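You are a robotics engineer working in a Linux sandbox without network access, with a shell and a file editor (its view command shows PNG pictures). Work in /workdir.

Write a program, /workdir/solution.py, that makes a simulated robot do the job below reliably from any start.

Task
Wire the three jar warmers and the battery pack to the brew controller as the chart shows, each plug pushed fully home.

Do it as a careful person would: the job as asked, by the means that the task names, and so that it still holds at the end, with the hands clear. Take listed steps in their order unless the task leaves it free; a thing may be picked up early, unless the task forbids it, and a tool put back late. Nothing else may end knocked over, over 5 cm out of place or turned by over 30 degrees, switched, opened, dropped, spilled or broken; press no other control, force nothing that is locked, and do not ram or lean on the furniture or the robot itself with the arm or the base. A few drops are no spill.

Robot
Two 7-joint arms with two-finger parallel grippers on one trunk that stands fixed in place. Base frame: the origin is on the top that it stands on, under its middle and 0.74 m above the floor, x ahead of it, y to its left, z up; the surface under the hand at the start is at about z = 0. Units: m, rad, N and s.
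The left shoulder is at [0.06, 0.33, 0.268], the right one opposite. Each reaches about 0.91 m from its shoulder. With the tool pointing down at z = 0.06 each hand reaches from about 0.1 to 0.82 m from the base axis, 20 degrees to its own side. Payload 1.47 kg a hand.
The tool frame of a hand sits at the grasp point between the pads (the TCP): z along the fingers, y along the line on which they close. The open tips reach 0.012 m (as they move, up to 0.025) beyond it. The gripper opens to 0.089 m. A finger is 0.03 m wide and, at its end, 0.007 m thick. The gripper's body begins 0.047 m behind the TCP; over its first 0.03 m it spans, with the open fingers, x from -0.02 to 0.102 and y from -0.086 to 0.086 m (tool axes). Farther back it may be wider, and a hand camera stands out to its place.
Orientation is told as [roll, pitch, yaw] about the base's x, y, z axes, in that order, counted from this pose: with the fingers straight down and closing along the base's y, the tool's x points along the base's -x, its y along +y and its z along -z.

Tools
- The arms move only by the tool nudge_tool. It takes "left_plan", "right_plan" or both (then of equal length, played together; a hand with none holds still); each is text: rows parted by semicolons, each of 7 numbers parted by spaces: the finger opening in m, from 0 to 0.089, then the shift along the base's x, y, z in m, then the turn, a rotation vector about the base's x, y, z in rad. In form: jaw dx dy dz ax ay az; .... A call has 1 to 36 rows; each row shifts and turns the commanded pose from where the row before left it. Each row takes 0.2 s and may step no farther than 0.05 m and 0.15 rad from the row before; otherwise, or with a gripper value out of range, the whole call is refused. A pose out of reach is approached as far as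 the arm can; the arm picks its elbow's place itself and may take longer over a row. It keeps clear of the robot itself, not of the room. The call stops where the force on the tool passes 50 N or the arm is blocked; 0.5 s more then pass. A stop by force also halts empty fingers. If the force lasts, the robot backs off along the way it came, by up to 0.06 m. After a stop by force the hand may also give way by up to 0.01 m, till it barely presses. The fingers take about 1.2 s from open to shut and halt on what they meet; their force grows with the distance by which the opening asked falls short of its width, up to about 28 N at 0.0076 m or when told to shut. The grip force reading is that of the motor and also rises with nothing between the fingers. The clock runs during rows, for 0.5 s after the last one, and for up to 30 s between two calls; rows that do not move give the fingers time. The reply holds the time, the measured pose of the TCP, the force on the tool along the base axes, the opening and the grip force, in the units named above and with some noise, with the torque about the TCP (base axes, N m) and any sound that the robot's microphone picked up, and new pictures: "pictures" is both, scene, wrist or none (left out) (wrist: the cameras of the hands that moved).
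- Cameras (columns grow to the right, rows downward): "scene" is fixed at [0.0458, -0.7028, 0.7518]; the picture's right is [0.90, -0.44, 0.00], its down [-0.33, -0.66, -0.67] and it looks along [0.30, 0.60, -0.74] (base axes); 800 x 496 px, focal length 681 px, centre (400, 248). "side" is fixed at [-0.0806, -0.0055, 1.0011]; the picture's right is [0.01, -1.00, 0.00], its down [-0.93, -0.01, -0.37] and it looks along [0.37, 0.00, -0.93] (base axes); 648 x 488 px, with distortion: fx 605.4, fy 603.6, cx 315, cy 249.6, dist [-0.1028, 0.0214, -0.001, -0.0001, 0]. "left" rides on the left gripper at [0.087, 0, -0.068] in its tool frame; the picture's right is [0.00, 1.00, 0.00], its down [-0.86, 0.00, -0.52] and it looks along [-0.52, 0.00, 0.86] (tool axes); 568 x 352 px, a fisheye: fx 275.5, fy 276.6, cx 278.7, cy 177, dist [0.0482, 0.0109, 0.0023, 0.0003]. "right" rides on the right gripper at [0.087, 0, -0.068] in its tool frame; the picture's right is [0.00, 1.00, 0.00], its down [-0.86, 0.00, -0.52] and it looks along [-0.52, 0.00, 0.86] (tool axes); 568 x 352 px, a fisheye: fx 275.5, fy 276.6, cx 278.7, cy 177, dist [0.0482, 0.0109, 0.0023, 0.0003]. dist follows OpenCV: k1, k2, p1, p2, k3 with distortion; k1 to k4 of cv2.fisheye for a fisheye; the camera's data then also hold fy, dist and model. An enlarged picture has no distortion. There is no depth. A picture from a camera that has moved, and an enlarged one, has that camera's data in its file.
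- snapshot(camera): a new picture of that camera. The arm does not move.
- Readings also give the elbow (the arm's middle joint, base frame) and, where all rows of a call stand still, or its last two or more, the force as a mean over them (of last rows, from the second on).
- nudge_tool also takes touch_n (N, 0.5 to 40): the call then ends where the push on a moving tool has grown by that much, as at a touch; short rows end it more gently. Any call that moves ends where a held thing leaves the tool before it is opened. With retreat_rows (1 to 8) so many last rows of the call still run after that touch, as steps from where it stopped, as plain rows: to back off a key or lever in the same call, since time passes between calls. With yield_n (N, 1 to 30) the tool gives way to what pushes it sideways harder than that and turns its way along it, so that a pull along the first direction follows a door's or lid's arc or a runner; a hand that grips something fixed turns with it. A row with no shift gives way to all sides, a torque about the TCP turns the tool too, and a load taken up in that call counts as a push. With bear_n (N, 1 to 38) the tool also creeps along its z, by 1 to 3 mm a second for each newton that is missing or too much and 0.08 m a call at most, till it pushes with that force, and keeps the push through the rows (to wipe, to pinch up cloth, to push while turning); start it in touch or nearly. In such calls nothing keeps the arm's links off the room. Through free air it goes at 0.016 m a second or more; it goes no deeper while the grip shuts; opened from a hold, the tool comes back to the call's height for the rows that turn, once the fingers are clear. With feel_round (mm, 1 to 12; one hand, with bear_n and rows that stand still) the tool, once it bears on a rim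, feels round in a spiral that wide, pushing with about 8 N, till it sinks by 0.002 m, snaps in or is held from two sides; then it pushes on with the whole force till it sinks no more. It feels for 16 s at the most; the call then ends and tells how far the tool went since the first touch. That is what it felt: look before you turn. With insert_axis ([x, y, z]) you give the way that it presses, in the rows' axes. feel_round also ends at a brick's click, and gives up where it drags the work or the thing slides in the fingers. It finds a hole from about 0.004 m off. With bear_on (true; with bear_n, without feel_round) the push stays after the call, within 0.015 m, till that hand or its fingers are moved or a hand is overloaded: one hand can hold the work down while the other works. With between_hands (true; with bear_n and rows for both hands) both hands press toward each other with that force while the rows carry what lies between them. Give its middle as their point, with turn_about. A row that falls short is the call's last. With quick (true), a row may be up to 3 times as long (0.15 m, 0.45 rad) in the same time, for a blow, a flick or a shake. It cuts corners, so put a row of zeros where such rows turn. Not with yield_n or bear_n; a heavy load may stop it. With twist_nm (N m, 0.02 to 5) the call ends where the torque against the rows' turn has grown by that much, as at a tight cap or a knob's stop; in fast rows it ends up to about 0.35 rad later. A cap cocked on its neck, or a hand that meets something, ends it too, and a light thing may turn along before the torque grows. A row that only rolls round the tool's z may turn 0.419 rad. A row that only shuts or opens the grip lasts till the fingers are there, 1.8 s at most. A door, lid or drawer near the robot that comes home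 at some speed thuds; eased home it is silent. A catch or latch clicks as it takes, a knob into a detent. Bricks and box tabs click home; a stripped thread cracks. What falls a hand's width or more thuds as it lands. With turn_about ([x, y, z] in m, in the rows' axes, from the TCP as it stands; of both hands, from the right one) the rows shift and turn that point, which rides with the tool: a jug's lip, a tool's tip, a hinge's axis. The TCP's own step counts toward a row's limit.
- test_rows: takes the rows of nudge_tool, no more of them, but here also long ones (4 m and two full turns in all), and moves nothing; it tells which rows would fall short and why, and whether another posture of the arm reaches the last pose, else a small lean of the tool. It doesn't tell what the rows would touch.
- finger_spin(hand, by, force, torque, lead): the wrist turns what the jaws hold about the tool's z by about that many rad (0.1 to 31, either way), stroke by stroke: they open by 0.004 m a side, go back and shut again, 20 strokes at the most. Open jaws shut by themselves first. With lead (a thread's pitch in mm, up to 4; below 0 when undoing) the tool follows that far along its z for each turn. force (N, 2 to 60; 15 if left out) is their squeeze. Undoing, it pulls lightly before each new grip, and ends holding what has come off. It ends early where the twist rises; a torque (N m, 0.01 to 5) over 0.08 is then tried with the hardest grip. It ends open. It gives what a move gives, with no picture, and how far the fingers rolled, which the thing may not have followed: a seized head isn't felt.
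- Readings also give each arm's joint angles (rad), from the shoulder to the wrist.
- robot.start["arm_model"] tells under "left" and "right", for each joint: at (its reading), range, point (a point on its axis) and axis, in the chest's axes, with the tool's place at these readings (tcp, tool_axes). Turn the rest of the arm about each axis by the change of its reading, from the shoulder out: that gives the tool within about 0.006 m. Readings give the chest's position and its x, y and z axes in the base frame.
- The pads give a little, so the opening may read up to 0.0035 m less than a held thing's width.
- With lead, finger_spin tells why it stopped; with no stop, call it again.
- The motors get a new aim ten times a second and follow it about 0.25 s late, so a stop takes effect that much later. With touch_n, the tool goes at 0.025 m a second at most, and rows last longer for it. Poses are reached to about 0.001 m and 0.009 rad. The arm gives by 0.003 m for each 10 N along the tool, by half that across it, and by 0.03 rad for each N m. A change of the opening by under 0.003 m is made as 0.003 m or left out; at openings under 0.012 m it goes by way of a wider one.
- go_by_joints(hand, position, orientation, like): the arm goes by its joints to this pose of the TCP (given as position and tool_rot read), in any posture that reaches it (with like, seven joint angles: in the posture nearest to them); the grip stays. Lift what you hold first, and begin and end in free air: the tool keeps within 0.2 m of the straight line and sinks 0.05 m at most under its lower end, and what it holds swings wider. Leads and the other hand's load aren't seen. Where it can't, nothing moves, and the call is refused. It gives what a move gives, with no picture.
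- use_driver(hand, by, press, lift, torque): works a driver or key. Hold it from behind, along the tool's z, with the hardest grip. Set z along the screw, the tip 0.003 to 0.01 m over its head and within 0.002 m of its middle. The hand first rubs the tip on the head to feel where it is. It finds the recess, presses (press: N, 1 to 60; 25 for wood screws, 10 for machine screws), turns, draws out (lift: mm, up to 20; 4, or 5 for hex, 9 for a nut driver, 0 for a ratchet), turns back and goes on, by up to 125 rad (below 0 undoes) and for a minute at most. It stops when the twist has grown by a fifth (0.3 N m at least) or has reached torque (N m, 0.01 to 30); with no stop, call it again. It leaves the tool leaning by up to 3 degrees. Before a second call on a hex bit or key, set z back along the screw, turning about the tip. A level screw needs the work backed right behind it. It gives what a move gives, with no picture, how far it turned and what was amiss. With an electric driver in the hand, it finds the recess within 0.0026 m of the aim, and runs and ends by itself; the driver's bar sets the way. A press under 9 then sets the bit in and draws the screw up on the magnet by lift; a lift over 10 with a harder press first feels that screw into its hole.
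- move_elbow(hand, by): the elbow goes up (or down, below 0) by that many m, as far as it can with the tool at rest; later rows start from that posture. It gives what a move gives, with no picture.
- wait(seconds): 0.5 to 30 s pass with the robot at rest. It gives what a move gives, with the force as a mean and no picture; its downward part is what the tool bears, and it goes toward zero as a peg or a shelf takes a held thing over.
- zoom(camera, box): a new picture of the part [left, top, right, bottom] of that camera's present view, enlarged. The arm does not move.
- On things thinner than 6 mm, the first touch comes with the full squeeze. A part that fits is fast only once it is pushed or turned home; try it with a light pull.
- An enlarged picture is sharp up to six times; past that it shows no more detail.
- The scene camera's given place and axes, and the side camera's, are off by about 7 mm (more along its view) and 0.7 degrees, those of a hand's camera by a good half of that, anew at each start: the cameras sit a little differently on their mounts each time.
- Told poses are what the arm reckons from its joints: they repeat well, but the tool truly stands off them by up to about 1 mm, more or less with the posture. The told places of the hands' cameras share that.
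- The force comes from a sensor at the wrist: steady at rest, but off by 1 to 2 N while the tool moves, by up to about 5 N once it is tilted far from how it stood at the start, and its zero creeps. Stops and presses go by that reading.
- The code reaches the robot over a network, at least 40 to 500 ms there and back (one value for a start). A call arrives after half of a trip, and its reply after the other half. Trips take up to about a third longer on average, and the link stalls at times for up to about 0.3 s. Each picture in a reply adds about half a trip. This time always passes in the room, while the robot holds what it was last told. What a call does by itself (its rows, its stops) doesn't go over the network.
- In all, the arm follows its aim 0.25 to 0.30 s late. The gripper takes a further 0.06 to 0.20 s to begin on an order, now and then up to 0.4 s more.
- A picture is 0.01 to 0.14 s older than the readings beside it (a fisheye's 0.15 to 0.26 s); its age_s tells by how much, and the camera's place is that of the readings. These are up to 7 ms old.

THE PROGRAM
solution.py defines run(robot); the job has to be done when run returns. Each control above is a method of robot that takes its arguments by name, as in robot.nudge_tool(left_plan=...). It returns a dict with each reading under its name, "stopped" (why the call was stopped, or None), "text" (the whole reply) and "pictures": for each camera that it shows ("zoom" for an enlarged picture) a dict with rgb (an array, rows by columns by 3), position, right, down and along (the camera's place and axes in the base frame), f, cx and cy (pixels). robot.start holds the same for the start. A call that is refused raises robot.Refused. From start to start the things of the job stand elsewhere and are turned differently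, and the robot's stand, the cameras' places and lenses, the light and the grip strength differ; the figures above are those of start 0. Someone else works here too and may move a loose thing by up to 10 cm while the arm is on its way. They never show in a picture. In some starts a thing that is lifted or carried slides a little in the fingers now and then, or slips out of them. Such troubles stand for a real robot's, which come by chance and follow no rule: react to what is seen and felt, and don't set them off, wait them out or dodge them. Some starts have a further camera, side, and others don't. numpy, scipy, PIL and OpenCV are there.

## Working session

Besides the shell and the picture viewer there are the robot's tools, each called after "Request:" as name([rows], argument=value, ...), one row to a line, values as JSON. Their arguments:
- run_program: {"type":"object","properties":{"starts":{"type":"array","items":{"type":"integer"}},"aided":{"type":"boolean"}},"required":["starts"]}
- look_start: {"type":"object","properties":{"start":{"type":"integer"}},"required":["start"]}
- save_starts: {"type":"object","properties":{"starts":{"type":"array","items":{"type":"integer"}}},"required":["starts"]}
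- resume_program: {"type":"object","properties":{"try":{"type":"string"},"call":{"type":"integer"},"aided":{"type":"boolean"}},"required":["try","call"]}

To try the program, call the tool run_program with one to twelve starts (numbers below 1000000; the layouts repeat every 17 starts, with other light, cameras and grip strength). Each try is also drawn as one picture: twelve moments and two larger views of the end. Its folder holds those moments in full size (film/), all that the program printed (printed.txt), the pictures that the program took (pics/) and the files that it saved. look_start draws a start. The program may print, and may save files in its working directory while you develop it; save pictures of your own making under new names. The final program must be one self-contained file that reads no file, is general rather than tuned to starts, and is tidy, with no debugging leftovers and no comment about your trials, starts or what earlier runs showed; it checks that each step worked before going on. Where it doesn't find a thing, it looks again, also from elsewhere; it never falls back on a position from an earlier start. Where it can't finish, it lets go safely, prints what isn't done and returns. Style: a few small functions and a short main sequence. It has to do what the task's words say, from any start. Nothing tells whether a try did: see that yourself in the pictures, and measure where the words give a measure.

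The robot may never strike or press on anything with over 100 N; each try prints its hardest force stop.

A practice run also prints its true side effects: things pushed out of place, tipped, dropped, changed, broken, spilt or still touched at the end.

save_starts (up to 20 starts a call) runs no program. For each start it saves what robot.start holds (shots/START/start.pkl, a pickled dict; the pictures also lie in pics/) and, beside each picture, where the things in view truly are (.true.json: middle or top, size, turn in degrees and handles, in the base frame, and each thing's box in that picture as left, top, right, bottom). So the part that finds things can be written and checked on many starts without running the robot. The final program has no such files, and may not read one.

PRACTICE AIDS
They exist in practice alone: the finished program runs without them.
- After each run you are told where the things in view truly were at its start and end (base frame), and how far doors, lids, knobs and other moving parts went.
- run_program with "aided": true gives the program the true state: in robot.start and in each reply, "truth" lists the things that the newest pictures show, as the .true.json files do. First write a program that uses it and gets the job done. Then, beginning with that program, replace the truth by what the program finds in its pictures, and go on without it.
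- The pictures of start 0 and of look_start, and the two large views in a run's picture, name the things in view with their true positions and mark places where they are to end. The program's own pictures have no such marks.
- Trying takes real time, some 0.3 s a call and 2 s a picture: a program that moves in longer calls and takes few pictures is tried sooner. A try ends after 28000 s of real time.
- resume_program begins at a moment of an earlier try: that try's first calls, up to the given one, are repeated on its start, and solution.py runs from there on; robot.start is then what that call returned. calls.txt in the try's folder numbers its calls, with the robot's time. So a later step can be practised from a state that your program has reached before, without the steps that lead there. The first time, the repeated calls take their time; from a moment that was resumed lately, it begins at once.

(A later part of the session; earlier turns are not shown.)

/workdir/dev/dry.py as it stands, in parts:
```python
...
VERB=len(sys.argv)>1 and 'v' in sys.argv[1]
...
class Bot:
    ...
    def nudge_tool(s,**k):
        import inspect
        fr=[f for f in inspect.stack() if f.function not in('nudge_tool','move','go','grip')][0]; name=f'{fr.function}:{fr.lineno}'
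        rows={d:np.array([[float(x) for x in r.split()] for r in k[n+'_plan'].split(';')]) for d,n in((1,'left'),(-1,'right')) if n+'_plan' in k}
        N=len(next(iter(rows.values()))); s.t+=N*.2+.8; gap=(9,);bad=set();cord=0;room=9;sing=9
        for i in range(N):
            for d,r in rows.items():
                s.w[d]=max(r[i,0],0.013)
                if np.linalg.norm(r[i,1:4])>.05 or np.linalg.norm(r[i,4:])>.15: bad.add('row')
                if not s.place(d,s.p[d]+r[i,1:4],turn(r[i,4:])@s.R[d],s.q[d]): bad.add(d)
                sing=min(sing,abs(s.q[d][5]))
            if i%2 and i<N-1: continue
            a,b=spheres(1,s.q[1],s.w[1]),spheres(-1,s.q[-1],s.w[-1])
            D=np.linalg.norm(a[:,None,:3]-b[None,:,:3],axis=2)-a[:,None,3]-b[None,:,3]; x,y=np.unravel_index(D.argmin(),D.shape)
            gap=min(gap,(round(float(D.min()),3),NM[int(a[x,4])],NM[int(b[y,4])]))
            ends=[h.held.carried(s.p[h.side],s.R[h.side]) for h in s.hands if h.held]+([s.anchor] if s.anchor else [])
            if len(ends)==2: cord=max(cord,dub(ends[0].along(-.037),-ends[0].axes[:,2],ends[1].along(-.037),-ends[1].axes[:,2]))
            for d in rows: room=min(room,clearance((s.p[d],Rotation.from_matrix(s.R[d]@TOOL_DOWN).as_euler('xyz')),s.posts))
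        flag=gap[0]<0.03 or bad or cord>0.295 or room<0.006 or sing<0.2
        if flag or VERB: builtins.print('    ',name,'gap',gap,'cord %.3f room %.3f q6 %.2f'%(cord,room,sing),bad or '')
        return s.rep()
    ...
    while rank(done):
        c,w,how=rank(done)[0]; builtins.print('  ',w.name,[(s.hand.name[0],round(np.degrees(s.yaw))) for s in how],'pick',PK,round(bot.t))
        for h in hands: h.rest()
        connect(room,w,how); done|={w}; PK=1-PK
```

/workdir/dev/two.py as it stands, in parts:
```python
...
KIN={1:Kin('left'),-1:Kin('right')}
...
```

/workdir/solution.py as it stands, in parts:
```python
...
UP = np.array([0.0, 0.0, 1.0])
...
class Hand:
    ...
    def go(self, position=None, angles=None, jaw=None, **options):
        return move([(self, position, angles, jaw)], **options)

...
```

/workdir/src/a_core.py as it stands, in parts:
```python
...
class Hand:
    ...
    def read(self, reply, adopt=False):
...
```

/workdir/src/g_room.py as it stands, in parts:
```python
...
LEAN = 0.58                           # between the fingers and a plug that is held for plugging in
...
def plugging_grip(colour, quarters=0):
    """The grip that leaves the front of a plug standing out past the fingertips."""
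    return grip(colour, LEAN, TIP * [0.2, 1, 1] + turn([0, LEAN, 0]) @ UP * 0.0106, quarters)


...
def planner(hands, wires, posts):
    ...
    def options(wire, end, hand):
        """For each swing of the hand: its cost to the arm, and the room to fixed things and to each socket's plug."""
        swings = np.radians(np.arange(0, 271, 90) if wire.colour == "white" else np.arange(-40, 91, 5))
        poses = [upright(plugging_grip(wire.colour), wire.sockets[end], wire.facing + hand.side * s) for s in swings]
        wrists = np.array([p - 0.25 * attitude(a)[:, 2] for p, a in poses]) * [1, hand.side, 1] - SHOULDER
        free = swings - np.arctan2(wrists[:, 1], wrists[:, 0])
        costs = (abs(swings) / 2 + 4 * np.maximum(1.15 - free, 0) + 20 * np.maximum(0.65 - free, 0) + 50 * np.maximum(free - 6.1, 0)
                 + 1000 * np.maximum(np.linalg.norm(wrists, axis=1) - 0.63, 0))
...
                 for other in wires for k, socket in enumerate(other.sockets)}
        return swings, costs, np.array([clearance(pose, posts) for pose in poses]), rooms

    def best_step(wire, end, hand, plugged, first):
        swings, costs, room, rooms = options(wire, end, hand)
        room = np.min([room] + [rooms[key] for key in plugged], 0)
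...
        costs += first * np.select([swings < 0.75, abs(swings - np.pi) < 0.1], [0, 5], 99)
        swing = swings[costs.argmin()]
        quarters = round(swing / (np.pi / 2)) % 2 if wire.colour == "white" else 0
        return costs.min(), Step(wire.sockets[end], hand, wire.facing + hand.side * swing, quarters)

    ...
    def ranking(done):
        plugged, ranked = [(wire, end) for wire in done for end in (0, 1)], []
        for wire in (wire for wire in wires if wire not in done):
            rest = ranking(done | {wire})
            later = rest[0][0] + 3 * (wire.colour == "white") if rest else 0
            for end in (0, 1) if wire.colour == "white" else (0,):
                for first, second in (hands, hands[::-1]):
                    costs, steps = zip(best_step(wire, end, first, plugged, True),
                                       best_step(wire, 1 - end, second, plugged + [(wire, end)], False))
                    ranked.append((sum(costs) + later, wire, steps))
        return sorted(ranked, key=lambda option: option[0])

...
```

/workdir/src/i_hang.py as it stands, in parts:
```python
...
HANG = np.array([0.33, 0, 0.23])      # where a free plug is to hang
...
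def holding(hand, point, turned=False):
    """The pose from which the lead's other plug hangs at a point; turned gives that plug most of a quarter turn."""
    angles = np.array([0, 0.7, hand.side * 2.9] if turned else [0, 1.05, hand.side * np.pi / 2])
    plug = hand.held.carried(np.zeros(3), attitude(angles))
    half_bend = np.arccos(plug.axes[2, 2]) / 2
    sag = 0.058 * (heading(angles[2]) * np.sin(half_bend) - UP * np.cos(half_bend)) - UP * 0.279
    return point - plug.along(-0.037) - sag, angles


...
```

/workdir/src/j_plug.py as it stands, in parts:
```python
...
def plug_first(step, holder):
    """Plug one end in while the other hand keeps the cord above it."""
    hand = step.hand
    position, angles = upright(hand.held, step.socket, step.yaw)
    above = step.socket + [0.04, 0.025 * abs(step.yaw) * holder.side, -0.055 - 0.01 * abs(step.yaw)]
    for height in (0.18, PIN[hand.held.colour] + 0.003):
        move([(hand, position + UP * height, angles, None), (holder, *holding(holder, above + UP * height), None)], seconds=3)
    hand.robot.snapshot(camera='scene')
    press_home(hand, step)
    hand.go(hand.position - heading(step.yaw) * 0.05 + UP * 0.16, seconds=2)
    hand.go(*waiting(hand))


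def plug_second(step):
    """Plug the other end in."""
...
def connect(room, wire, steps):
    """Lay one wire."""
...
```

```bash
cd /workdir && python - <<'EOF'
p='/workdir/src/i_hang.py'; s=open(p).read()
s=s.replace("[0, 0.7, hand.side * 2.9]","[0, 0.52, hand.side * 2.85]"); open(p,'w').write(s)
p='/workdir/src/g_room.py'; s=open(p).read()
a=s.index("        costs = (abs(swings) / 2"); b=s.index("        rooms = {")
s=s[:a]+'''        stretch = np.linalg.norm(wrists, axis=1)
        costs = (abs(swings) / 2 + 2 * np.maximum(1.1 - free, 0) + 20 * np.maximum(0.65 - free, 0)
                 + 50 * np.maximum(free - 6.1, 0) + 300 * np.maximum(abs(stretch - 0.435) - 0.195, 0))
'''+s[b:]
s=s.replace('''            for end in (0, 1) if wire.colour == "white" else (0,):
                for first, second in (hands, hands[::-1]):''','''            for end in (0, 1):
                for first, second in (hands, hands[::-1]):''').replace("sum(costs) + later,","sum(costs) + later + 1.5 * end,")
s=s.replace("[swings < 0.75, abs(swings - np.pi) < 0.1], [0, 5], 99)","[swings < 0.45, abs(swings - np.pi) < 0.1], [0, 5], 99)")
open(p,'w').write(s)
p='/workdir/src/j_plug.py'; s=open(p).read()
s=s.replace("above = step.socket + [0.04, 0.025 * abs(step.yaw) * holder.side, -0.055 - 0.01 * abs(step.yaw)]","above = step.socket + [0.05, (0.04 + 0.02 * abs(step.yaw)) * holder.side, -0.075 - 0.015 * abs(step.yaw)]")
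open(p,'w').write(s)
p='/workdir/dev/dry.py'; s=open(p).read()
s=s.replace("sing=min(sing,abs(s.q[d][5]))","""pp,_,P,A=KIN[d].fk(s.q[d]); sing=min(sing,np.linalg.svd(np.r_[np.cross(A,pp-P).T,0.3*A.T],compute_uv=False)[-1])
                if d in bad: bad|={'j%d'%(j+1) for j in range(7) if min(abs(s.q[d][j]-KIN[d].lim[j]))<0.01}""").replace("sing<0.2","sing<0.04").replace("q6 %.2f","sv %.3f")
s=s.replace("        connect(room,w,how)","""        if 'q' in sys.argv[1]:
            a,b=how
            for st in how: st.hand.held=plugging_grip(w.colour,st.quarters)
            _nt=VERB; bot.mute=True; b.hand.go(*holding(b.hand,HANG-UP*0.03)); a.hand.go(HANG+[-.01,0,.05],[0,-LEAN,a.yaw*(abs(a.yaw)>1)]); bot.mute=False
            plug_first(a,b.hand); plug_second(b)
        else: connect(room,w,how)
        pass""").replace("if flag or VERB:","if (flag or VERB) and not getattr(s,'mute',0):")
s=s.replace("[(s.hand.name[0],round(np.degrees(s.yaw))) for s in how]","[(s.hand.name[0],round(np.degrees(s.yaw)),int(s.socket is w.sockets[1])) for s in how]")
open(p,'w').write(s)
EOF
cd dev && (python dry.py q012 > /tmp/a.txt & python dry.py q345 > /tmp/b.txt; wait; cat /tmp/a.txt /tmp/b.txt | tr -d "'" | sed 's/pick.*//')
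```

```text
LAYOUT 0.184 -0.029
   L-red2 [(l, 0, 0), (r, -20, 1)] 
     plug_first:26 gap (0.06, wrist, finger) cord 0.228 room 0.012 sv 0.040 
     ph:74 gap (0.055, wrist, finger) cord 0.240 room 0.013 sv 0.039 
     plug_first:30 gap (0.001, finger, finger) cord 0.240 room 0.065 sv 0.136 
   R-red3 [(l, 0, 0), (r, 15, 1)] 
     plug_first:30 gap (0.024, finger, finger) cord 0.240 room 0.083 sv 0.078 
     plug_second:38 gap (0.23, upper, finger) cord 0.229 room 0.003 sv 0.055 
     ph:72 gap (0.266, upper, wrist) cord 0.200 room 0.003 sv 0.056 
     ph:74 gap (0.245, upper, finger) cord 0.000 room -0.000 sv 0.055 
   M-blue1 [(l, 0, 0), (r, 5, 1)] 
     plug_first:30 gap (0.02, finger, finger) cord 0.244 room 0.055 sv 0.094 
   R-blue3 [(l, 5, 0), (r, -10, 1)] 
     plug_first:30 gap (0.018, finger, finger) cord 0.243 room 0.032 sv 0.078 
   L-blue2 [(l, 0, 0), (r, 0, 1)] 
     plug_first:26 gap (0.046, wrist, finger) cord 0.228 room 0.012 sv 0.039 
     ph:72 gap (0.032, wrist, finger) cord 0.244 room 0.012 sv 0.034 
     ph:74 gap (0.034, wrist, finger) cord 0.244 room 0.013 sv 0.034 
     plug_first:30 gap (0.004, finger, finger) cord 0.244 room 0.045 sv 0.131 
   M-red1 [(l, 0, 0), (r, 0, 1)] 
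     plug_first:30 gap (0.014, finger, finger) cord 0.240 room 0.040 sv 0.111 
     ph:74 gap (0.164, upper, wrist) cord 0.000 room 0.005 sv 0.064 
   power [(l, 0, 0), (r, -180, 1)] 
     plug_first:26 gap (0.028, wrist, finger) cord 0.228 room 0.048 sv 0.073 
     ph:72 gap (0.025, wrist, finger) cord 0.240 room 0.048 sv 0.118 
     ph:74 gap (0.026, wrist, finger) cord 0.240 room 0.048 sv 0.104 
     plug_first:30 gap (0.014, finger, finger) cord 0.240 room 0.048 sv 0.062 
LAYOUT 0.234 -0.029
   M-blue1 [(l, 0, 0), (r, 0, 1)] 
     plug_first:30 gap (0.028, finger, finger) cord 0.244 room 0.101 sv 0.095 
   R-blue3 [(l, 0, 0), (r, -10, 1)] 
   L-blue2 [(r, 0, 0), (l, 0, 1)] 
     plug_first:30 gap (0.024, finger, finger) cord 0.244 room 0.093 sv 0.103 
   M-red1 [(r, -5, 0), (l, 0, 1)] 
     plug_first:29 gap (0.028, finger, camera) cord 0.238 room 0.028 sv 0.063 
     plug_first:30 gap (0.011, finger, finger) cord 0.238 room 0.088 sv 0.120 
   R-red3 [(l, 0, 0), (r, 0, 1)] 
   L-red2 [(r, -5, 0), (l, 0, 1)] 
     plug_first:29 gap (0.028, finger, camera) cord 0.238 room 0.028 sv 0.085 
     plug_first:30 gap (0.021, finger, finger) cord 0.238 room 0.118 sv 0.085 
     ph:72 gap (0.246, wrist, upper) cord 0.157 room 0.032 sv 0.034 
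     ph:74 gap (0.245, wrist, upper) cord 0.000 room 0.023 sv 0.035 
   power [(l, 0, 0), (r, -180, 1)] 
     ph:72 gap (0.029, wrist, finger) cord 0.240 room 0.058 sv 0.122 
     plug_first:30 gap (0.02, finger, finger) cord 0.240 room 0.062 sv 0.071 
LAYOUT 0.284 -0.029
   M-blue1 [(l, 0, 0), (r, 0, 1)] 
   M-red1 [(r, -10, 0), (l, 0, 1)] 
     plug_first:29 gap (0.025, finger, camera) cord 0.237 room 0.029 sv 0.082 
     plug_first:30 gap (0.018, finger, finger) cord 0.237 room 0.137 sv 0.112 
   R-red3 [(l, 0, 0), (r, 0, 1)] 
   R-blue3 [(l, 5, 0), (r, 0, 1)] 
     ph:72 gap (0.325, camera, wrist) cord 0.162 room 0.114 sv 0.039 
     ph:74 gap (0.313, camera, wrist) cord 0.000 room 0.108 sv 0.039 
   L-blue2 [(l, 10, 0), (r, 0, 1)] 
     plug_first:29 gap (0.027, camera, finger) cord 0.242 room 0.029 sv 0.076 
     plug_first:30 gap (0.014, finger, finger) cord 0.242 room 0.137 sv 0.117 
     plug_second:38 gap (0.264, camera, wrist) cord 0.223 room 0.101 sv 0.038 
     ph:72 gap (0.299, camera, wrist) cord 0.193 room 0.101 sv 0.032 
     ph:74 gap (0.286, camera, wrist) cord 0.000 room 0.090 sv 0.033 
   L-red2 [(r, -5, 0), (l, 0, 1)] 
     plug_first:29 gap (0.028, finger, camera) cord 0.238 room 0.028 sv 0.091 
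     plug_first:30 gap (0.026, finger, finger) cord 0.238 room 0.137 sv 0.091 
   power [(l, 0, 0), (r, -180, 1)] 
     plug_first:30 gap (0.025, finger, finger) cord 0.240 room 0.080 sv 0.078 
LAYOUT 0.234 0.021
   M-red1 [(l, 0, 0), (r, 0, 1)] 
     plug_first:30 gap (0.016, finger, finger) cord 0.240 room 0.088 sv 0.123 
   M-blue1 [(l, 5, 0), (r, 0, 1)] 
     plug_first:30 gap (0.018, finger, finger) cord 0.243 room 0.092 sv 0.105 
   R-red3 [(l, 0, 0), (r, 0, 1)] 
     plug_first:30 gap (0.028, finger, finger) cord 0.240 room 0.111 sv 0.089 
   R-blue3 [(l, 5, 0), (r, 0, 1)] 
     plug_first:30 gap (0.022, finger, finger) cord 0.243 room 0.089 sv 0.084 
   L-blue2 [(l, 10, 0), (r, 0, 1)] 
     plug_first:29 gap (0.027, camera, finger) cord 0.242 room 0.029 sv 0.057 
     plug_first:30 gap (-0.002, finger, finger) cord 0.242 room 0.099 sv 0.132 
   L-red2 [(r, -5, 0), (l, 0, 1)] 
     plug_first:29 gap (0.028, finger, camera) cord 0.238 room 0.028 sv 0.085 
     plug_first:30 gap (0.022, finger, finger) cord 0.238 room 0.089 sv 0.084 
   power [(l, 0, 0), (r, -180, 1)] 
     ph:72 gap (0.028, wrist, finger) cord 0.240 room 0.077 sv 0.115 
     ph:74 gap (0.029, wrist, finger) cord 0.240 room 0.070 sv 0.093 
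     plug_first:30 gap (0.014, finger, finger) cord 0.240 room 0.038 sv 0.079 
LAYOUT 0.184 -0.129
   R-blue3 [(l, -15, 0), (r, -50, 1)] 
     plug_first:26 gap (0.027, wrist, upper) cord 0.225 room 0.007 sv 0.093 
     ph:72 gap (0.026, wrist, upper) cord 0.241 room 0.007 sv 0.109 
     ph:74 gap (0.023, wrist, upper) cord 0.241 room -0.002 sv 0.109 
     plug_first:29 gap (0.026, wrist, upper) cord 0.241 room -0.015 sv 0.091 
   power [(r, -180, 1), (l, 270, 0)] 
     plug_first:26 gap (-0.051, finger, wrist) cord 0.253 room 0.047 sv 0.053 
     plug_first:26 gap (-0.009, camera, fore) cord 0.198 room 0.067 sv 0.039 
     ph:72 gap (-0.007, camera, fore) cord 0.208 room 0.063 sv 0.133 
     ph:74 gap (-0.008, camera, fore) cord 0.208 room 0.063 sv 0.133 
     plug_first:29 gap (-0.021, finger, hand) cord 0.208 room 0.069 sv 0.143 
     plug_first:30 gap (-0.024, camera, finger) cord 0.208 room 0.080 sv 0.151 
     plug_second:37 gap (-0.016, camera, finger) cord 0.208 room 0.011 sv 0.018 
     plug_second:37 gap (-0.004, wrist, camera) cord 0.203 room 0.070 sv 0.099 
   M-blue1 [(l, 0, 0), (r, -25, 1)] 
     plug_first:30 gap (0.026, finger, finger) cord 0.244 room 0.060 sv 0.079 
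   L-blue2 [(r, 0, 0), (l, 0, 1)] 
     plug_first:26 gap (0.049, finger, wrist) cord 0.228 room 0.012 sv 0.038 
     ph:72 gap (0.035, finger, wrist) cord 0.244 room 0.012 sv 0.031 
     ph:74 gap (0.037, finger, wrist) cord 0.244 room 0.013 sv 0.032 
     plug_first:30 gap (0.003, finger, finger) cord 0.244 room 0.048 sv 0.133 
   M-red1 [(l, -5, 0), (r, 10, 1)] 
     plug_first:30 gap (0.028, finger, finger) cord 0.238 room 0.077 sv 0.082 
   R-red3 [(l, -5, 0), (r, -10, 1)] 
     ph:74 gap (0.031, wrist, upper) cord 0.238 room 0.005 sv 0.111 
     plug_first:29 gap (0.033, wrist, upper) cord 0.238 room -0.009 sv 0.089 
   L-red2 [(l, -5, 0), (r, 0, 1)] 
     plug_first:30 gap (0.02, finger, finger) cord 0.238 room 0.038 sv 0.122 
LAYOUT 0.284 -0.079
   R-blue3 [(l, 0, 0), (r, -20, 1)] 
   M-blue1 [(l, 0, 0), (r, 0, 1)] 
     ph:72 gap (0.313, camera, wrist) cord 0.141 room 0.107 sv 0.038 
     ph:74 gap (0.301, camera, wrist) cord 0.000 room 0.101 sv 0.038 
   L-blue2 [(r, -5, 0), (l, 0, 1)] 
     plug_first:30 gap (0.022, finger, finger) cord 0.243 room 0.137 sv 0.111 
     plug_second:37 gap (0.027, wrist, camera) cord 0.243 room 0.088 sv 0.114 
   M-red1 [(r, -10, 0), (l, 0, 1)] 
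     plug_first:29 gap (0.025, finger, camera) cord 0.237 room 0.029 sv 0.064 
     plug_first:30 gap (0.012, finger, finger) cord 0.237 room 0.137 sv 0.125 
   R-red3 [(l, 0, 0), (r, 0, 1)] 
   L-red2 [(r, -5, 0), (l, 0, 1)] 
     plug_first:29 gap (0.028, finger, camera) cord 0.238 room 0.028 sv 0.093 
     plug_first:30 gap (0.025, finger, finger) cord 0.238 room 0.137 sv 0.099 
   power [(l, 0, 0), (r, -180, 1)] 
     plug_first:30 gap (0.027, finger, finger) cord 0.240 room 0.038 sv 0.079 
```

```bash
cd /workdir && ls && ls src dev && wc -l src/*.py && cat src/a_core.py
```

```text
__pycache__
dev
old
pics
runs
shots
solution.py
src
start0
dev:
dbg.py
dry.py
e1.py
e10.py
e2.py
e3.py
e4.py
e5.py
e6.py
e7.py
e8.py
e9.py
fake.py
k1.py
kin.py
lg.py
lib0.py
mk.sh
mont.py
mounts7.pkl
off.py
state.py
t1.py
t2.py
t3.py
t4.py
t5.py
t6.py
t7.py
t8.py
tools.py
two.py
v

src:
a_core.py
b_calib.py
c_devices.py
d_chart.py
e_plugs.py
f_survey.py
g_room.py
h_pick.py
i_hang.py
j_plug.py
  203 src/a_core.py
  111 src/b_calib.py
  112 src/c_devices.py
   64 src/d_chart.py
  115 src/e_plugs.py
   35 src/f_survey.py
  110 src/g_room.py
   62 src/h_pick.py
   90 src/i_hang.py
   72 src/j_plug.py
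  974 total
"""Wire the jar warmers and the battery pack to the brew controller as the chart shows."""
import functools
from dataclasses import dataclass

import cv2
import numpy as np
from scipy.ndimage import map_coordinates, median_filter
from scipy.optimize import least_squares
from scipy.spatial.transform import Rotation

UP = np.array([0.0, 0.0, 1.0])
TOOL_DOWN = np.diag([-1.0, 1.0, -1.0])
SHOULDER = np.array([0.06, 0.33, 0.268])
CAMERA_IN_TOOL = np.array([0.087, 0.0, -0.068])
CAMERA_PITCH = 0.545          # angle between the fingers and the hand camera's axis


class Trouble(Exception):
    """A step did not work."""


def unit(v):
    return v / np.linalg.norm(v, axis=-1, keepdims=True)


def turn(vector):
    return Rotation.from_rotvec(vector).as_matrix()


def heading(angle):
    return np.array([np.cos(angle), np.sin(angle), 0.0])


def wrap(angle):
    return (angle + np.pi) % (2 * np.pi) - np.pi


def attitude(angles):
    """Tool axes for [roll, pitch, yaw]."""
    return Rotation.from_euler("xyz", angles).as_matrix() @ TOOL_DOWN


# ---------------------------------------------------------------- cameras

class View:
    """A picture with its camera model, corrected by the camera's mount (turn, shift) and colour gain."""

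    def __init__(self, picture, mount=np.zeros(6), gain=np.ones(3)):
        self.picture = picture
        self.rgb = np.float32(picture["rgb"] * gain)
        told = np.column_stack([picture["right"], picture["down"], picture["along"]])
        told = Rotation.from_matrix(told).as_matrix()
        self.axes = told @ turn(mount[:3])
        self.origin = np.asarray(picture["position"]) + told @ mount[3:]
        self.focal = np.array([picture["f"], picture.get("fy", picture["f"])])
        self.centre = np.array([picture["cx"], picture["cy"]]) - 0.5
        self.fisheye = picture["dist"] if picture.get("model") == "fisheye" else None

    def _stretch(self, angle):
        return 1 + sum(k * angle ** (2 * i + 2) for i, k in enumerate(self.fisheye))

    def pixels(self, points):
        local = (np.asarray(points) - self.origin) @ self.axes
        if self.fisheye is None:
            flat = local[..., :2] / np.maximum(local[..., 2:], 1e-4)
        else:
            radius = np.linalg.norm(local[..., :2], axis=-1, keepdims=True) + 1e-12
            angle = np.arctan2(radius, local[..., 2:])
            flat = local[..., :2] / radius * angle * self._stretch(angle)
        return flat * self.focal + self.centre

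    def rays(self, pixels):
        flat = (np.asarray(pixels, float) - self.centre) / self.focal
        depth = np.ones_like(flat[..., :1])
        if self.fisheye is not None:
            radius = angle = np.linalg.norm(flat, axis=-1, keepdims=True) + 1e-12
            for _ in range(8):
                angle = radius / self._stretch(angle)
            flat, depth = flat / radius * np.sin(angle), np.cos(angle)
        return unit(np.concatenate([flat, depth], -1)) @ self.axes.T

    def sample(self, points):
        """The colours at which a grid of points appears; black outside the picture."""
        at = np.clip(self.pixels(points), -9, 9999).astype(np.float32)
        return cv2.remap(self.rgb, at[..., 0], at[..., 1], cv2.INTER_LINEAR)


# ---------------------------------------------------------------- arms

class Hand:
    """One arm, with the pose last commanded and the last readings."""

    def __init__(self, robot, name):
        self.robot, self.name = robot, name
        self.side = 1 if name == "left" else -1
        self.mount, self.gain = np.zeros(6), np.ones(3)
        self.lens = View(robot.start["pictures"][name])
        self.angles, self.held = np.zeros(3), None
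        self.read(robot.start, adopt=True)
        self.jaw = min(self.width, 0.089)

    def read(self, reply, adopt=False):
        self.measured = np.array(reply[self.name + "_position"])
        self.axes = attitude(reply[self.name + "_tool_rot"])
        self.width = reply[self.name + "_gripper_width"]
        self.force = np.array(reply[self.name + "_contact_force"])
        if adopt:
            self.position = self.measured
            self.angles = self.angles + wrap(np.array(reply[self.name + "_tool_rot"]) - self.angles)

    def go(self, position=None, angles=None, jaw=None, **options):
        return move([(self, position, angles, jaw)], **options)

    def grip(self, held):
        """Shut the fingers on a plug that is to sit in them as `held`."""
        self.go(jaw=0)
        if abs(self.width - BODY[held.colour][held.quarters()]) > 0.003:
            raise Trouble("the plug was not gripped")
        self.held = held

    def pose_for(self, held, plug):
        """The pose at which a plug that sits in the tool as `held` stands as `plug`, the wrist short of its stop."""
        axes = plug.axes @ held.axes.T
        position, angles = plug.front - axes @ held.front, Rotation.from_matrix(axes @ TOOL_DOWN).as_euler("xyz")
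        stop = np.arctan2(position[1] - SHOULDER[1] * self.side, position[0] - SHOULDER[0])
        angles[2] = stop + self.side * (self.side * (angles[2] - stop) % (2 * np.pi))
        return position, angles

    def can_reach(self, *poses):
        """Whether the arm can go through these poses from where it is."""
        rows, path = [], [(self.position, self.angles), *poses]
        for start, end in zip(path, path[1:]):
            rows += rows_between(start, end, self.jaw, 4 + int(abs(end[1] - start[1]).max() * 2), eased=False)
        text = self.robot.test_rows(**{self.name + "_plan": "; ".join(rows)})["text"]
        return "short" not in text

    def rest(self):
        """To the waiting place, with the elbow up and the wrist free to turn either way."""
        self.position, self.angles = waiting(self)
        self.read(self.robot.go_by_joints(hand=self.name, position=self.position.tolist(), orientation=self.angles.tolist(),
                                          like=[0.1, -0.7, 0, 2.3, 0, 1.55, -1.45]), adopt=True)

    def look(self, point=None, field=0.62):
        """An enlarged picture round a point, field rad to each side."""
        self.lens = View(self.lens.picture | self.camera_pose(), self.mount)
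        height, width = self.lens.rgb.shape[:2]
        half = min(field * self.lens.focal[0], height / 2)
        middle = self.lens.centre if point is None else self.lens.pixels(point)
        x, y = np.clip(middle, half, [width - half, height - half])
        box = [int(x - half), int(y - half), int(x + half), int(y + half)]
        return View(self.robot.zoom(camera=self.name, box=box)["pictures"]["zoom"], self.mount, self.gain)

    def camera_pose(self):
        right, down, along = (self.axes @ turn([0, -CAMERA_PITCH, 0]) @ turn(UP * np.pi / 2)).T
        return dict(position=self.measured + self.axes @ CAMERA_IN_TOOL, right=right, down=down, along=along)


def waiting(hand):
    return np.array([0.33, 0.3 * hand.side, 0.36]), UP * hand.side * np.pi / 2


def rows_between(start, end, jaw, count, eased=True):
    """Rows from one pose to another, easing in and out so that a hanging plug stays still."""
    share = np.linspace(0, 1, count + 1)
    if eased and count > 3:
        share = share - np.sin(2 * np.pi * share) / (2 * np.pi)
    places, angles = (a + np.outer(share, b - a) for a, b in zip(start, end))
    turns = Rotation.from_euler("xyz", angles)
    rows = np.hstack([np.diff(places, axis=0), (turns[1:] * turns[:-1].inv()).as_rotvec()])
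    return [" ".join(f"{v:.5f}" for v in (jaw, *row)) for row in rows]


def move(goals, seconds=0.0, **options):
    """Take hands together to their goals (hand, position, angles, jaw); None keeps a value."""
    goals = [(hand, hand.position if p is None else np.array(p, float),
              hand.angles if a is None else np.array(a, float), hand.jaw if j is None else j)
             for hand, p, a, j in goals]
    need = max(max(np.linalg.norm(p - hand.position) / 0.024, np.linalg.norm(a - hand.angles) / 0.065)
               for hand, p, a, _ in goals)
    count = int(np.ceil(max(need, seconds / 0.2, 1)))
    plans = {hand.name + "_plan": rows_between((hand.position, hand.angles), (p, a), j, count) for hand, p, a, j in goals}
    for first in range(0, count, 36):
        reply = goals[0][0].robot.nudge_tool(
            **{key: "; ".join(rows[first:first + 36]) for key, rows in plans.items()}, **options)
        if reply["stopped"]:
            break
    short = False
    for hand, p, a, j in goals:
        hand.position, hand.angles, hand.jaw = p, a, j
        hand.read(reply)
        astray = max(np.linalg.norm(hand.measured - p), 0.1 * np.abs(hand.axes - attitude(a)).max())
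        hand.read(reply, adopt=astray > 0.002 or bool(reply["stopped"]))
        short |= astray > 0.01
    if short and not options:
        raise Trouble(f"a hand fell short of its goal ({reply['stopped']})")
    return reply


def camera_over(eye, target, yaw):
    """The tool pose that puts the hand camera at eye, tipped toward target in the plane of that yaw."""
    sight = np.asarray(target, float) - eye
    angles = np.array([0, CAMERA_PITCH - np.arctan2(sight @ heading(yaw), -sight[2]), yaw])
    return eye - attitude(angles) @ CAMERA_IN_TOOL, angles
```

```bash
cd /workdir && cat src/g_room.py src/h_pick.py src/i_hang.py src/j_plug.py
```

```text
# ---------------------------------------------------------------- room for the hand

TIP = np.array([0.015, 0, 0.025])     # a corner of the nearly shut fingers in the tool frame
LEAN = 0.58                           # between the fingers and a plug that is held for plugging in
HULL = np.array([(x, y * side, z, radius) for side in (1, -1) for x, y, z, radius in (     # balls that cover the hand
    (-11.5, 11, 21, 3.5), (11.5, 11, 21, 3.5), (-8, 14.5, 9, 7), (8, 14.5, 9, 7), (-8, 14.5, -3, 7), (8, 14.5, -3, 7),
    (0, 20, -22, 15), (0, 46, -40, 14), (4, 27, -75, 30), (0, 15, -120, 40), (0, 0, -180, 45), (0, 0, -250, 55),
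    (89, 0, -80, 21), (62, 0, -102, 12), (-40, 0, -100, 20))]) / 1000
ROBOT_POSTS = [(0, 0, 0.055, 0.11), (0.055, 0, 0.035, 0.11), (-0.03, 0, 0.04, 0.5), (0.06, 0.33, 0.075, 0.4),
               (0.06, -0.33, 0.075, 0.4)]


def post(point, radius, top):
    return (*point[:2], radius, top)


def fixed_posts(warmers):
    """Upright posts (x, y, radius, top) that cover the robot's feet, the jars and the chart leaning behind them."""
    posts = list(ROBOT_POSTS)
    for warmer in warmers:
        posts.append(post(warmer.spot(0, 72), 0.031, 0.105))
        posts += [post(warmer.spot(right, 125 + 0.4 * top), 0.02, top / 1000 + 0.03)
                  for right in range(-100, 101, 20) for top in range(0, 271, 30)]
    return posts


def clearance(pose, posts):
    """How near the hand comes to the posts."""
    balls, posts = pose[0] + HULL[:, :3] @ attitude(pose[1]).T, np.array(posts)
    beside = np.linalg.norm(balls[:, None, :2] - posts[:, :2], axis=2) - posts[:, 2]
    return (np.hypot(np.maximum(beside, 0), np.maximum(balls[:, 2:] - posts[:, 3], 0)) - HULL[:, 3:]).min()


def grip(colour, lean, front, quarters=0):
    """A plug in the tool frame, its tip leaning toward the camera and the fingers on its sides or faces."""
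    return Plug(colour, front, turn([0, lean, 0]) @ turn(UP * (quarters - 1) * np.pi / 2))


def plugging_grip(colour, quarters=0):
    """The grip that leaves the front of a plug standing out past the fingertips."""
    return grip(colour, LEAN, TIP * [0.2, 1, 1] + turn([0, LEAN, 0]) @ UP * 0.0106, quarters)


def upright(held, socket, yaw):
    """The tool pose at which a held plug stands home in a socket."""
    angles = np.array([0, -np.arctan2(*held.axes[::2, 2]), yaw])
    return socket - attitude(angles) @ held.front, angles


# ---------------------------------------------------------------- the order of work

@dataclass(eq=False)
class Wire:
    name: str
    colour: str
    sockets: tuple
    facing: float


@dataclass
class Step:
    """How one plug goes in: where, by which hand, at which yaw, and whether the fingers are on its faces."""
    socket: np.ndarray
    hand: Hand
    yaw: float
    quarters: int


def planner(hands, wires, posts):
    """A function that ranks the ways to go on after some wires are done: (cost of all the rest, wire, steps)."""

    @functools.cache
    def options(wire, end, hand):
        """For each swing of the hand: its cost to the arm, and the room to fixed things and to each socket's plug."""
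        swings = np.radians(np.arange(0, 271, 90) if wire.colour == "white" else np.arange(-40, 91, 5))
        poses = [upright(plugging_grip(wire.colour), wire.sockets[end], wire.facing + hand.side * s) for s in swings]
        wrists = np.array([p - 0.25 * attitude(a)[:, 2] for p, a in poses]) * [1, hand.side, 1] - SHOULDER
        free = swings - np.arctan2(wrists[:, 1], wrists[:, 0])
        stretch = np.linalg.norm(wrists, axis=1)
        costs = (abs(swings) / 2 + 2 * np.maximum(1.1 - free, 0) + 20 * np.maximum(0.65 - free, 0)
                 + 50 * np.maximum(free - 6.1, 0) + 300 * np.maximum(abs(stretch - 0.435) - 0.195, 0))
        rooms = {(other, k): np.array([clearance(pose, [post(socket, 0.008, socket[2] + 0.045)]) for pose in poses])
                 for other in wires for k, socket in enumerate(other.sockets)}
        return swings, costs, np.array([clearance(pose, posts) for pose in poses]), rooms

    def best_step(wire, end, hand, plugged, first):
        swings, costs, room, rooms = options(wire, end, hand)
        room = np.min([room] + [rooms[key] for key in plugged], 0)
        costs = costs + 1000 * np.maximum(0.002 - room, 0) + 30 * np.maximum(0.015 - room, 0)
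        costs += first * np.select([swings < 0.45, abs(swings - np.pi) < 0.1], [0, 5], 99)
        swing = swings[costs.argmin()]
        quarters = round(swing / (np.pi / 2)) % 2 if wire.colour == "white" else 0
        return costs.min(), Step(wire.sockets[end], hand, wire.facing + hand.side * swing, quarters)

    @functools.cache
    def ranking(done):
        plugged, ranked = [(wire, end) for wire in done for end in (0, 1)], []
        for wire in (wire for wire in wires if wire not in done):
            rest = ranking(done | {wire})
            later = rest[0][0] + 3 * (wire.colour == "white") if rest else 0
            for end in (0, 1):
                for first, second in (hands, hands[::-1]):
                    costs, steps = zip(best_step(wire, end, first, plugged, True),
                                       best_step(wire, 1 - end, second, plugged + [(wire, end)], False))
                    ranked.append((sum(costs) + later + 1.5 * end, wire, steps))
        return sorted(ranked, key=lambda option: option[0])

    return ranking


# ---------------------------------------------------------------- picking a lead up

def pick_pose(hand, plug, tilt):
    """The pose for gripping a lying plug with the hand tilted back over its cord, and the plug in that grip."""
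    held = grip(plug.colour, np.pi / 2 - tilt, np.zeros(3))
    held.front = TIP * [-1, 1, 1] + held.axes @ [0, plug.front[2] - 0.0015, 0.03 - 0.018 * tilt]
    return hand.pose_for(held, plug), held


def finger_room(view, plug):
    """The share of bare table where the fingers come down beside a lying plug."""
    half = BODY[plug.colour][0] / 2
    across, back = np.meshgrid(np.outer([1, -1], np.linspace(0.005, 0.018, 12) + half), np.linspace(-0.036, 0, 24))
    points = plug.front + across[..., None] * plug.axes[:, 0] + back[..., None] * plug.axes[:, 2]
    return np.mean(coloured(view.sample(points), "wood") > 0)


def pick_options(hand, view, colour, room):
    """The ways for a hand to take a lead seen in a view: (merit, hand, plug, tilt)."""
    options = []
    for plug, uncovered in lying_plugs(view, colour, room.devices):
        for tilt in (0.45, 0.26, 0.05):
            pose, _ = pick_pose(hand, plug, tilt)
            gap = clearance(pose, room.posts)
            if gap > 0.003:
                merit = uncovered + 3 * finger_room(view, plug) + min(gap, 0.03) * 30 + tilt
                options.append((merit - abs(np.hypot(*(plug.front - SHOULDER * [1, hand.side, 1])[:2]) - 0.35), hand, plug, tilt))
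    return options


def find_lead(room, colour):
    """The best way to take a lead of a colour: (hand, plug, tilt). The table is searched from several places."""
    for x, y, z in ((0.31, 0.28, 0.45), (0.2, 0.2, 0.4), (0.45, 0.3, 0.4)):
        eyes = [np.array([x, room.middle + y * hand.side, z]) for hand in room.hands]
        move([(hand, *camera_over(eye, eye * [1, 1, 0], hand.side * np.pi / 2), 0.089) for hand, eye in zip(room.hands, eyes)])
        options = [option for hand in room.hands for option in pick_options(hand, hand.look(), colour, room)]
        for _, hand, plug, tilt in sorted(options, key=lambda option: -option[0]):
            position, angles = pick_pose(hand, plug, tilt)[0]
            if hand.can_reach((position + UP * 0.2, angles), (position, angles)):
                return hand, plug, tilt
    raise Trouble(f"no {colour} lead was found within reach")


def pick(room, colour):
    """Take a lead by one plug, after a close look, and lift it clear of the table."""
    hand, plug, tilt = find_lead(room, colour)
    room.other(hand).go(*waiting(room.other(hand)))
    middle = plug.along(-0.03)
    hand.go(*camera_over(middle * [1, 1, 0] + UP * 0.26, middle, pick_pose(hand, plug, tilt)[0][1][2]))
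    again = [p for p, _ in lying_plugs(hand.look(), colour, room.devices) if np.linalg.norm(p.front - plug.front) < 0.008]
    if not again:
        raise Trouble("the lead has moved")
    (position, angles), held = pick_pose(hand, again[0], tilt)
    hand.go(position + UP * 0.07, angles, BODY[colour][0] + 0.013)
    hand.go(position + UP * 0.016, seconds=1)
    if hand.go(position, seconds=1, touch_n=8)["stopped"]:
        raise Trouble("the fingers met something on the way down")
    hand.grip(held)
    hand.go(hand.position * [1, 1, 0] + UP * 0.5, seconds=5)
    return hand


# ---------------------------------------------------------------- changing the grip

HANG = np.array([0.33, 0, 0.23])      # where a free plug is to hang
LIFT = 0.07                           # takes a hanging plug out of the way, to see what is behind it


def changed(view, before):
    """Above 0 where a view shows something that was not there before; light and shade count for little."""
    pixels = np.dstack(np.meshgrid(*map(np.arange, view.rgb.shape[1::-1]))).astype(np.float32)
    new, old = (np.log(blur(rgb, 0.8) + 20) for rgb in (view.rgb, before.sample(view.origin + view.rays(pixels) * 0.35)))
    fine_new, fine_old = (grey(image) - blur(grey(image), 4) for image in (new, old))
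    shift = peak(cv2.matchTemplate(fine_old[95:-95, 95:-95], fine_new[100:-100, 100:-100], cv2.TM_CCOEFF_NORMED))[1] - 5
    old = cv2.remap(old, pixels + np.float32(shift), None, cv2.INTER_CUBIC)
    old += cv2.resize(median_filter((new - old)[4::8, 4::8], (3, 25, 1)), new.shape[1::-1])
    allowed = 0.08 + 0.7 * np.linalg.norm(np.gradient(old, axis=(0, 1)), axis=0)
    votes = np.clip(2 * (abs(new - old) / allowed).max(-1) - 2, -1, 1)
    return cv2.morphologyEx(cv2.GaussianBlur(votes, (0, 0), 1.2, sigmaY=2.5), cv2.MORPH_CLOSE, np.ones((15, 5)))


def hanging_plug(views, shapes, colour, near):
    """The lowest plug that hangs near a point, with the share of its outline that fits."""
    span = np.arange(-0.07, 0.071, 0.002)
    points = near + np.stack(np.meshgrid(span, span, span), -1).reshape(-1, 3)
    score = -0.03 * points[:, 2]
    for view, shape in zip(views, shapes):
        distance = edge_distance(view, shape)
        for rise in (-0.007, 0.007):
            depth = -map_coordinates(distance, view.pixels(points + UP * rise).T[::-1], order=1)
            depth *= np.linalg.norm(points - view.origin, axis=1)
            score += (np.minimum(depth, 0.005) - np.maximum(depth - 0.011, 0)) / 2
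    guess = Plug(colour, points[score > score.max() - 0.0003].mean(0) - UP * 0.014, TOOL_DOWN @ turn(UP * np.pi / 2))
    return fit_plug(views, shapes, guess, np.array([0.01, 0.01, 0.01, 0.3, 0.3, 10]),
                    (0, 0.5, 1) if colour != "white" else (0, 0.8, 1.6, 2.4))


def holding(hand, point, turned=False):
    """The pose from which the lead's other plug hangs at a point; turned gives that plug most of a quarter turn."""
    angles = np.array([0, 0.52, hand.side * 2.85] if turned else [0, 1.05, hand.side * np.pi / 2])
    plug = hand.held.carried(np.zeros(3), attitude(angles))
    half_bend = np.arccos(plug.axes[2, 2]) / 2
    sag = 0.058 * (heading(angles[2]) * np.sin(half_bend) - UP * np.cos(half_bend)) - UP * 0.279
    return point - plug.along(-0.037) - sag, angles


def aside(hand):
    return HANG + [0.04, 0.13 * hand.side, 0.17], np.array([0, 1.05, hand.side * np.pi / 2])


def catch(catcher, holder, quarters):
    """Grip the plug that hangs below the holder, on its sides (quarters 0) or faces (1), ready for plugging in."""
    colour, near = holder.held.colour, HANG + UP * 0.014
    turned = colour == "white" and quarters == holder.held.quarters()
    poses = [camera_over(near - heading(yaw) * 0.18 + UP * 0.125, near - UP * 0.0, yaw)
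             for yaw in (-0.6 * catcher.side, 0.2 * catcher.side)]
    holder.go(*holding(holder, HANG + UP * LIFT, turned), seconds=4.2)
    backs, views = [], []
    for pose in poses:
        catcher.go(*pose, 0.089)
        backs.append(catcher.look(near, 0.42))
    holder.go(*holding(holder, HANG, turned), seconds=2)
    catcher.robot.wait(seconds=5)
    for pose in poses[::-1]:
        catcher.go(*pose)
        views.append(catcher.look(near, 0.42))
    plug, fit = hanging_plug(views, list(map(changed, views, backs[::-1])), colour, near)
    grips = [plugging_grip(colour, q) for q in range(4) if colour != "white" or q % 2 == quarters]
    held = min(grips, key=lambda g: abs(catcher.pose_for(g, plug)[1][2] - 0.1 * catcher.side))
    position, angles = catcher.pose_for(held, plug)
    note_catch(catcher, colour, backs[::-1], views, plug, fit, position, angles)
    catcher.go(position - heading(angles[2]) * 0.04, angles, 0.045)
    catcher.go(position, seconds=1.2)
    catcher.grip(held)
    note_grip(catcher, 'caught')


def change_places(rising, sinking, yaw=0.0):
    """With a plug in each hand, bring the lower hand on top; the other ends at a yaw."""
    sinking.go(*aside(sinking), seconds=2)
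    move([(hand, HANG + [0, 0.115 * hand.side, 0.07], [0, -LEAN, angle], None) for hand, angle in ((rising, 0), (sinking, yaw))])
    move([(rising, *aside(rising), None), (sinking, HANG + [-0.01, 0, 0.06], None, None)])


def let_hang(hand, holder):
    """Let go of a plug once it all but hangs from the other hand."""
    holder.go(*holding(holder, HANG - UP * 0.01), seconds=2)
    hand.held = None
    hand.go(jaw=0.05)
    hand.go(hand.position + [-0.06, 0, 0.01], seconds=1.5)


# ---------------------------------------------------------------- plugging in

def press_home(hand, step):
    """Push the held plug into its socket until it snaps in."""
    position, angles = upright(hand.held, step.socket, step.yaw)
    note_grip(hand, 'hover', step.socket)
    for force in (20, 36):
        reply = hand.go(seconds=1, bear_n=force, feel_round=4, insert_axis=[0, 0, -1])
        print('pressed', force, hand.measured - position)
        if "snap" in reply["text"]:
            break
    note_grip(hand, 'pressed', step.socket)
    hand.held = None
    hand.go(jaw=hand.width + 0.005)
    hand.go(hand.position - heading(step.yaw) * 0.015 + UP * 0.05, seconds=1.2)


def plug_first(step, holder):
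    """Plug one end in while the other hand keeps the cord above it."""
    hand = step.hand
    position, angles = upright(hand.held, step.socket, step.yaw)
    above = step.socket + [0.05, (0.04 + 0.02 * abs(step.yaw)) * holder.side, -0.075 - 0.015 * abs(step.yaw)]
    for height in (0.18, PIN[hand.held.colour] + 0.003):
        move([(hand, position + UP * height, angles, None), (holder, *holding(holder, above + UP * height), None)], seconds=3)
    hand.robot.snapshot(camera='scene')
    press_home(hand, step)
    hand.go(hand.position - heading(step.yaw) * 0.05 + UP * 0.16, seconds=2)
    hand.go(*waiting(hand))


def plug_second(step):
    """Plug the other end in."""
    hand = step.hand
    position, angles = upright(hand.held, step.socket, step.yaw)
    hand.go(position + UP * 0.11, angles, seconds=4)
    hand.go(position + UP * (PIN[hand.held.colour] + 0.003), seconds=2)
    hand.robot.snapshot(camera='scene')
    press_home(hand, step)
    hand.go(hand.position + UP * 0.2, seconds=2)
    hand.go(*waiting(hand))


def connect(room, wire, steps):
    """Lay one wire."""
    first, second = steps
    quarters = {step.hand: step.quarters for step in steps}
    picker = pick(room, wire.colour)
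    other = room.other(picker)
    catch(other, picker, quarters[other])
    change_places(other, picker)
    let_hang(picker, other)
    catch(picker, other, quarters[picker])
    if first.hand is other or abs(first.yaw) > 1:
        change_places(picker, other, first.yaw * (first.hand is other))
        if first.hand is picker:
            change_places(other, picker, first.yaw)
    plug_first(first, second.hand)
    plug_second(second)


class Room:
    """The hands, the devices, and the posts that the hands keep clear of."""

    def __init__(self, hands, devices):
        self.hands, self.devices = hands, devices
        self.posts = fixed_posts(devices[2:])
        self.middle = devices[0].origin[1] - 0.02

    def other(self, hand):
        return self.hands[hand.side > 0]
```

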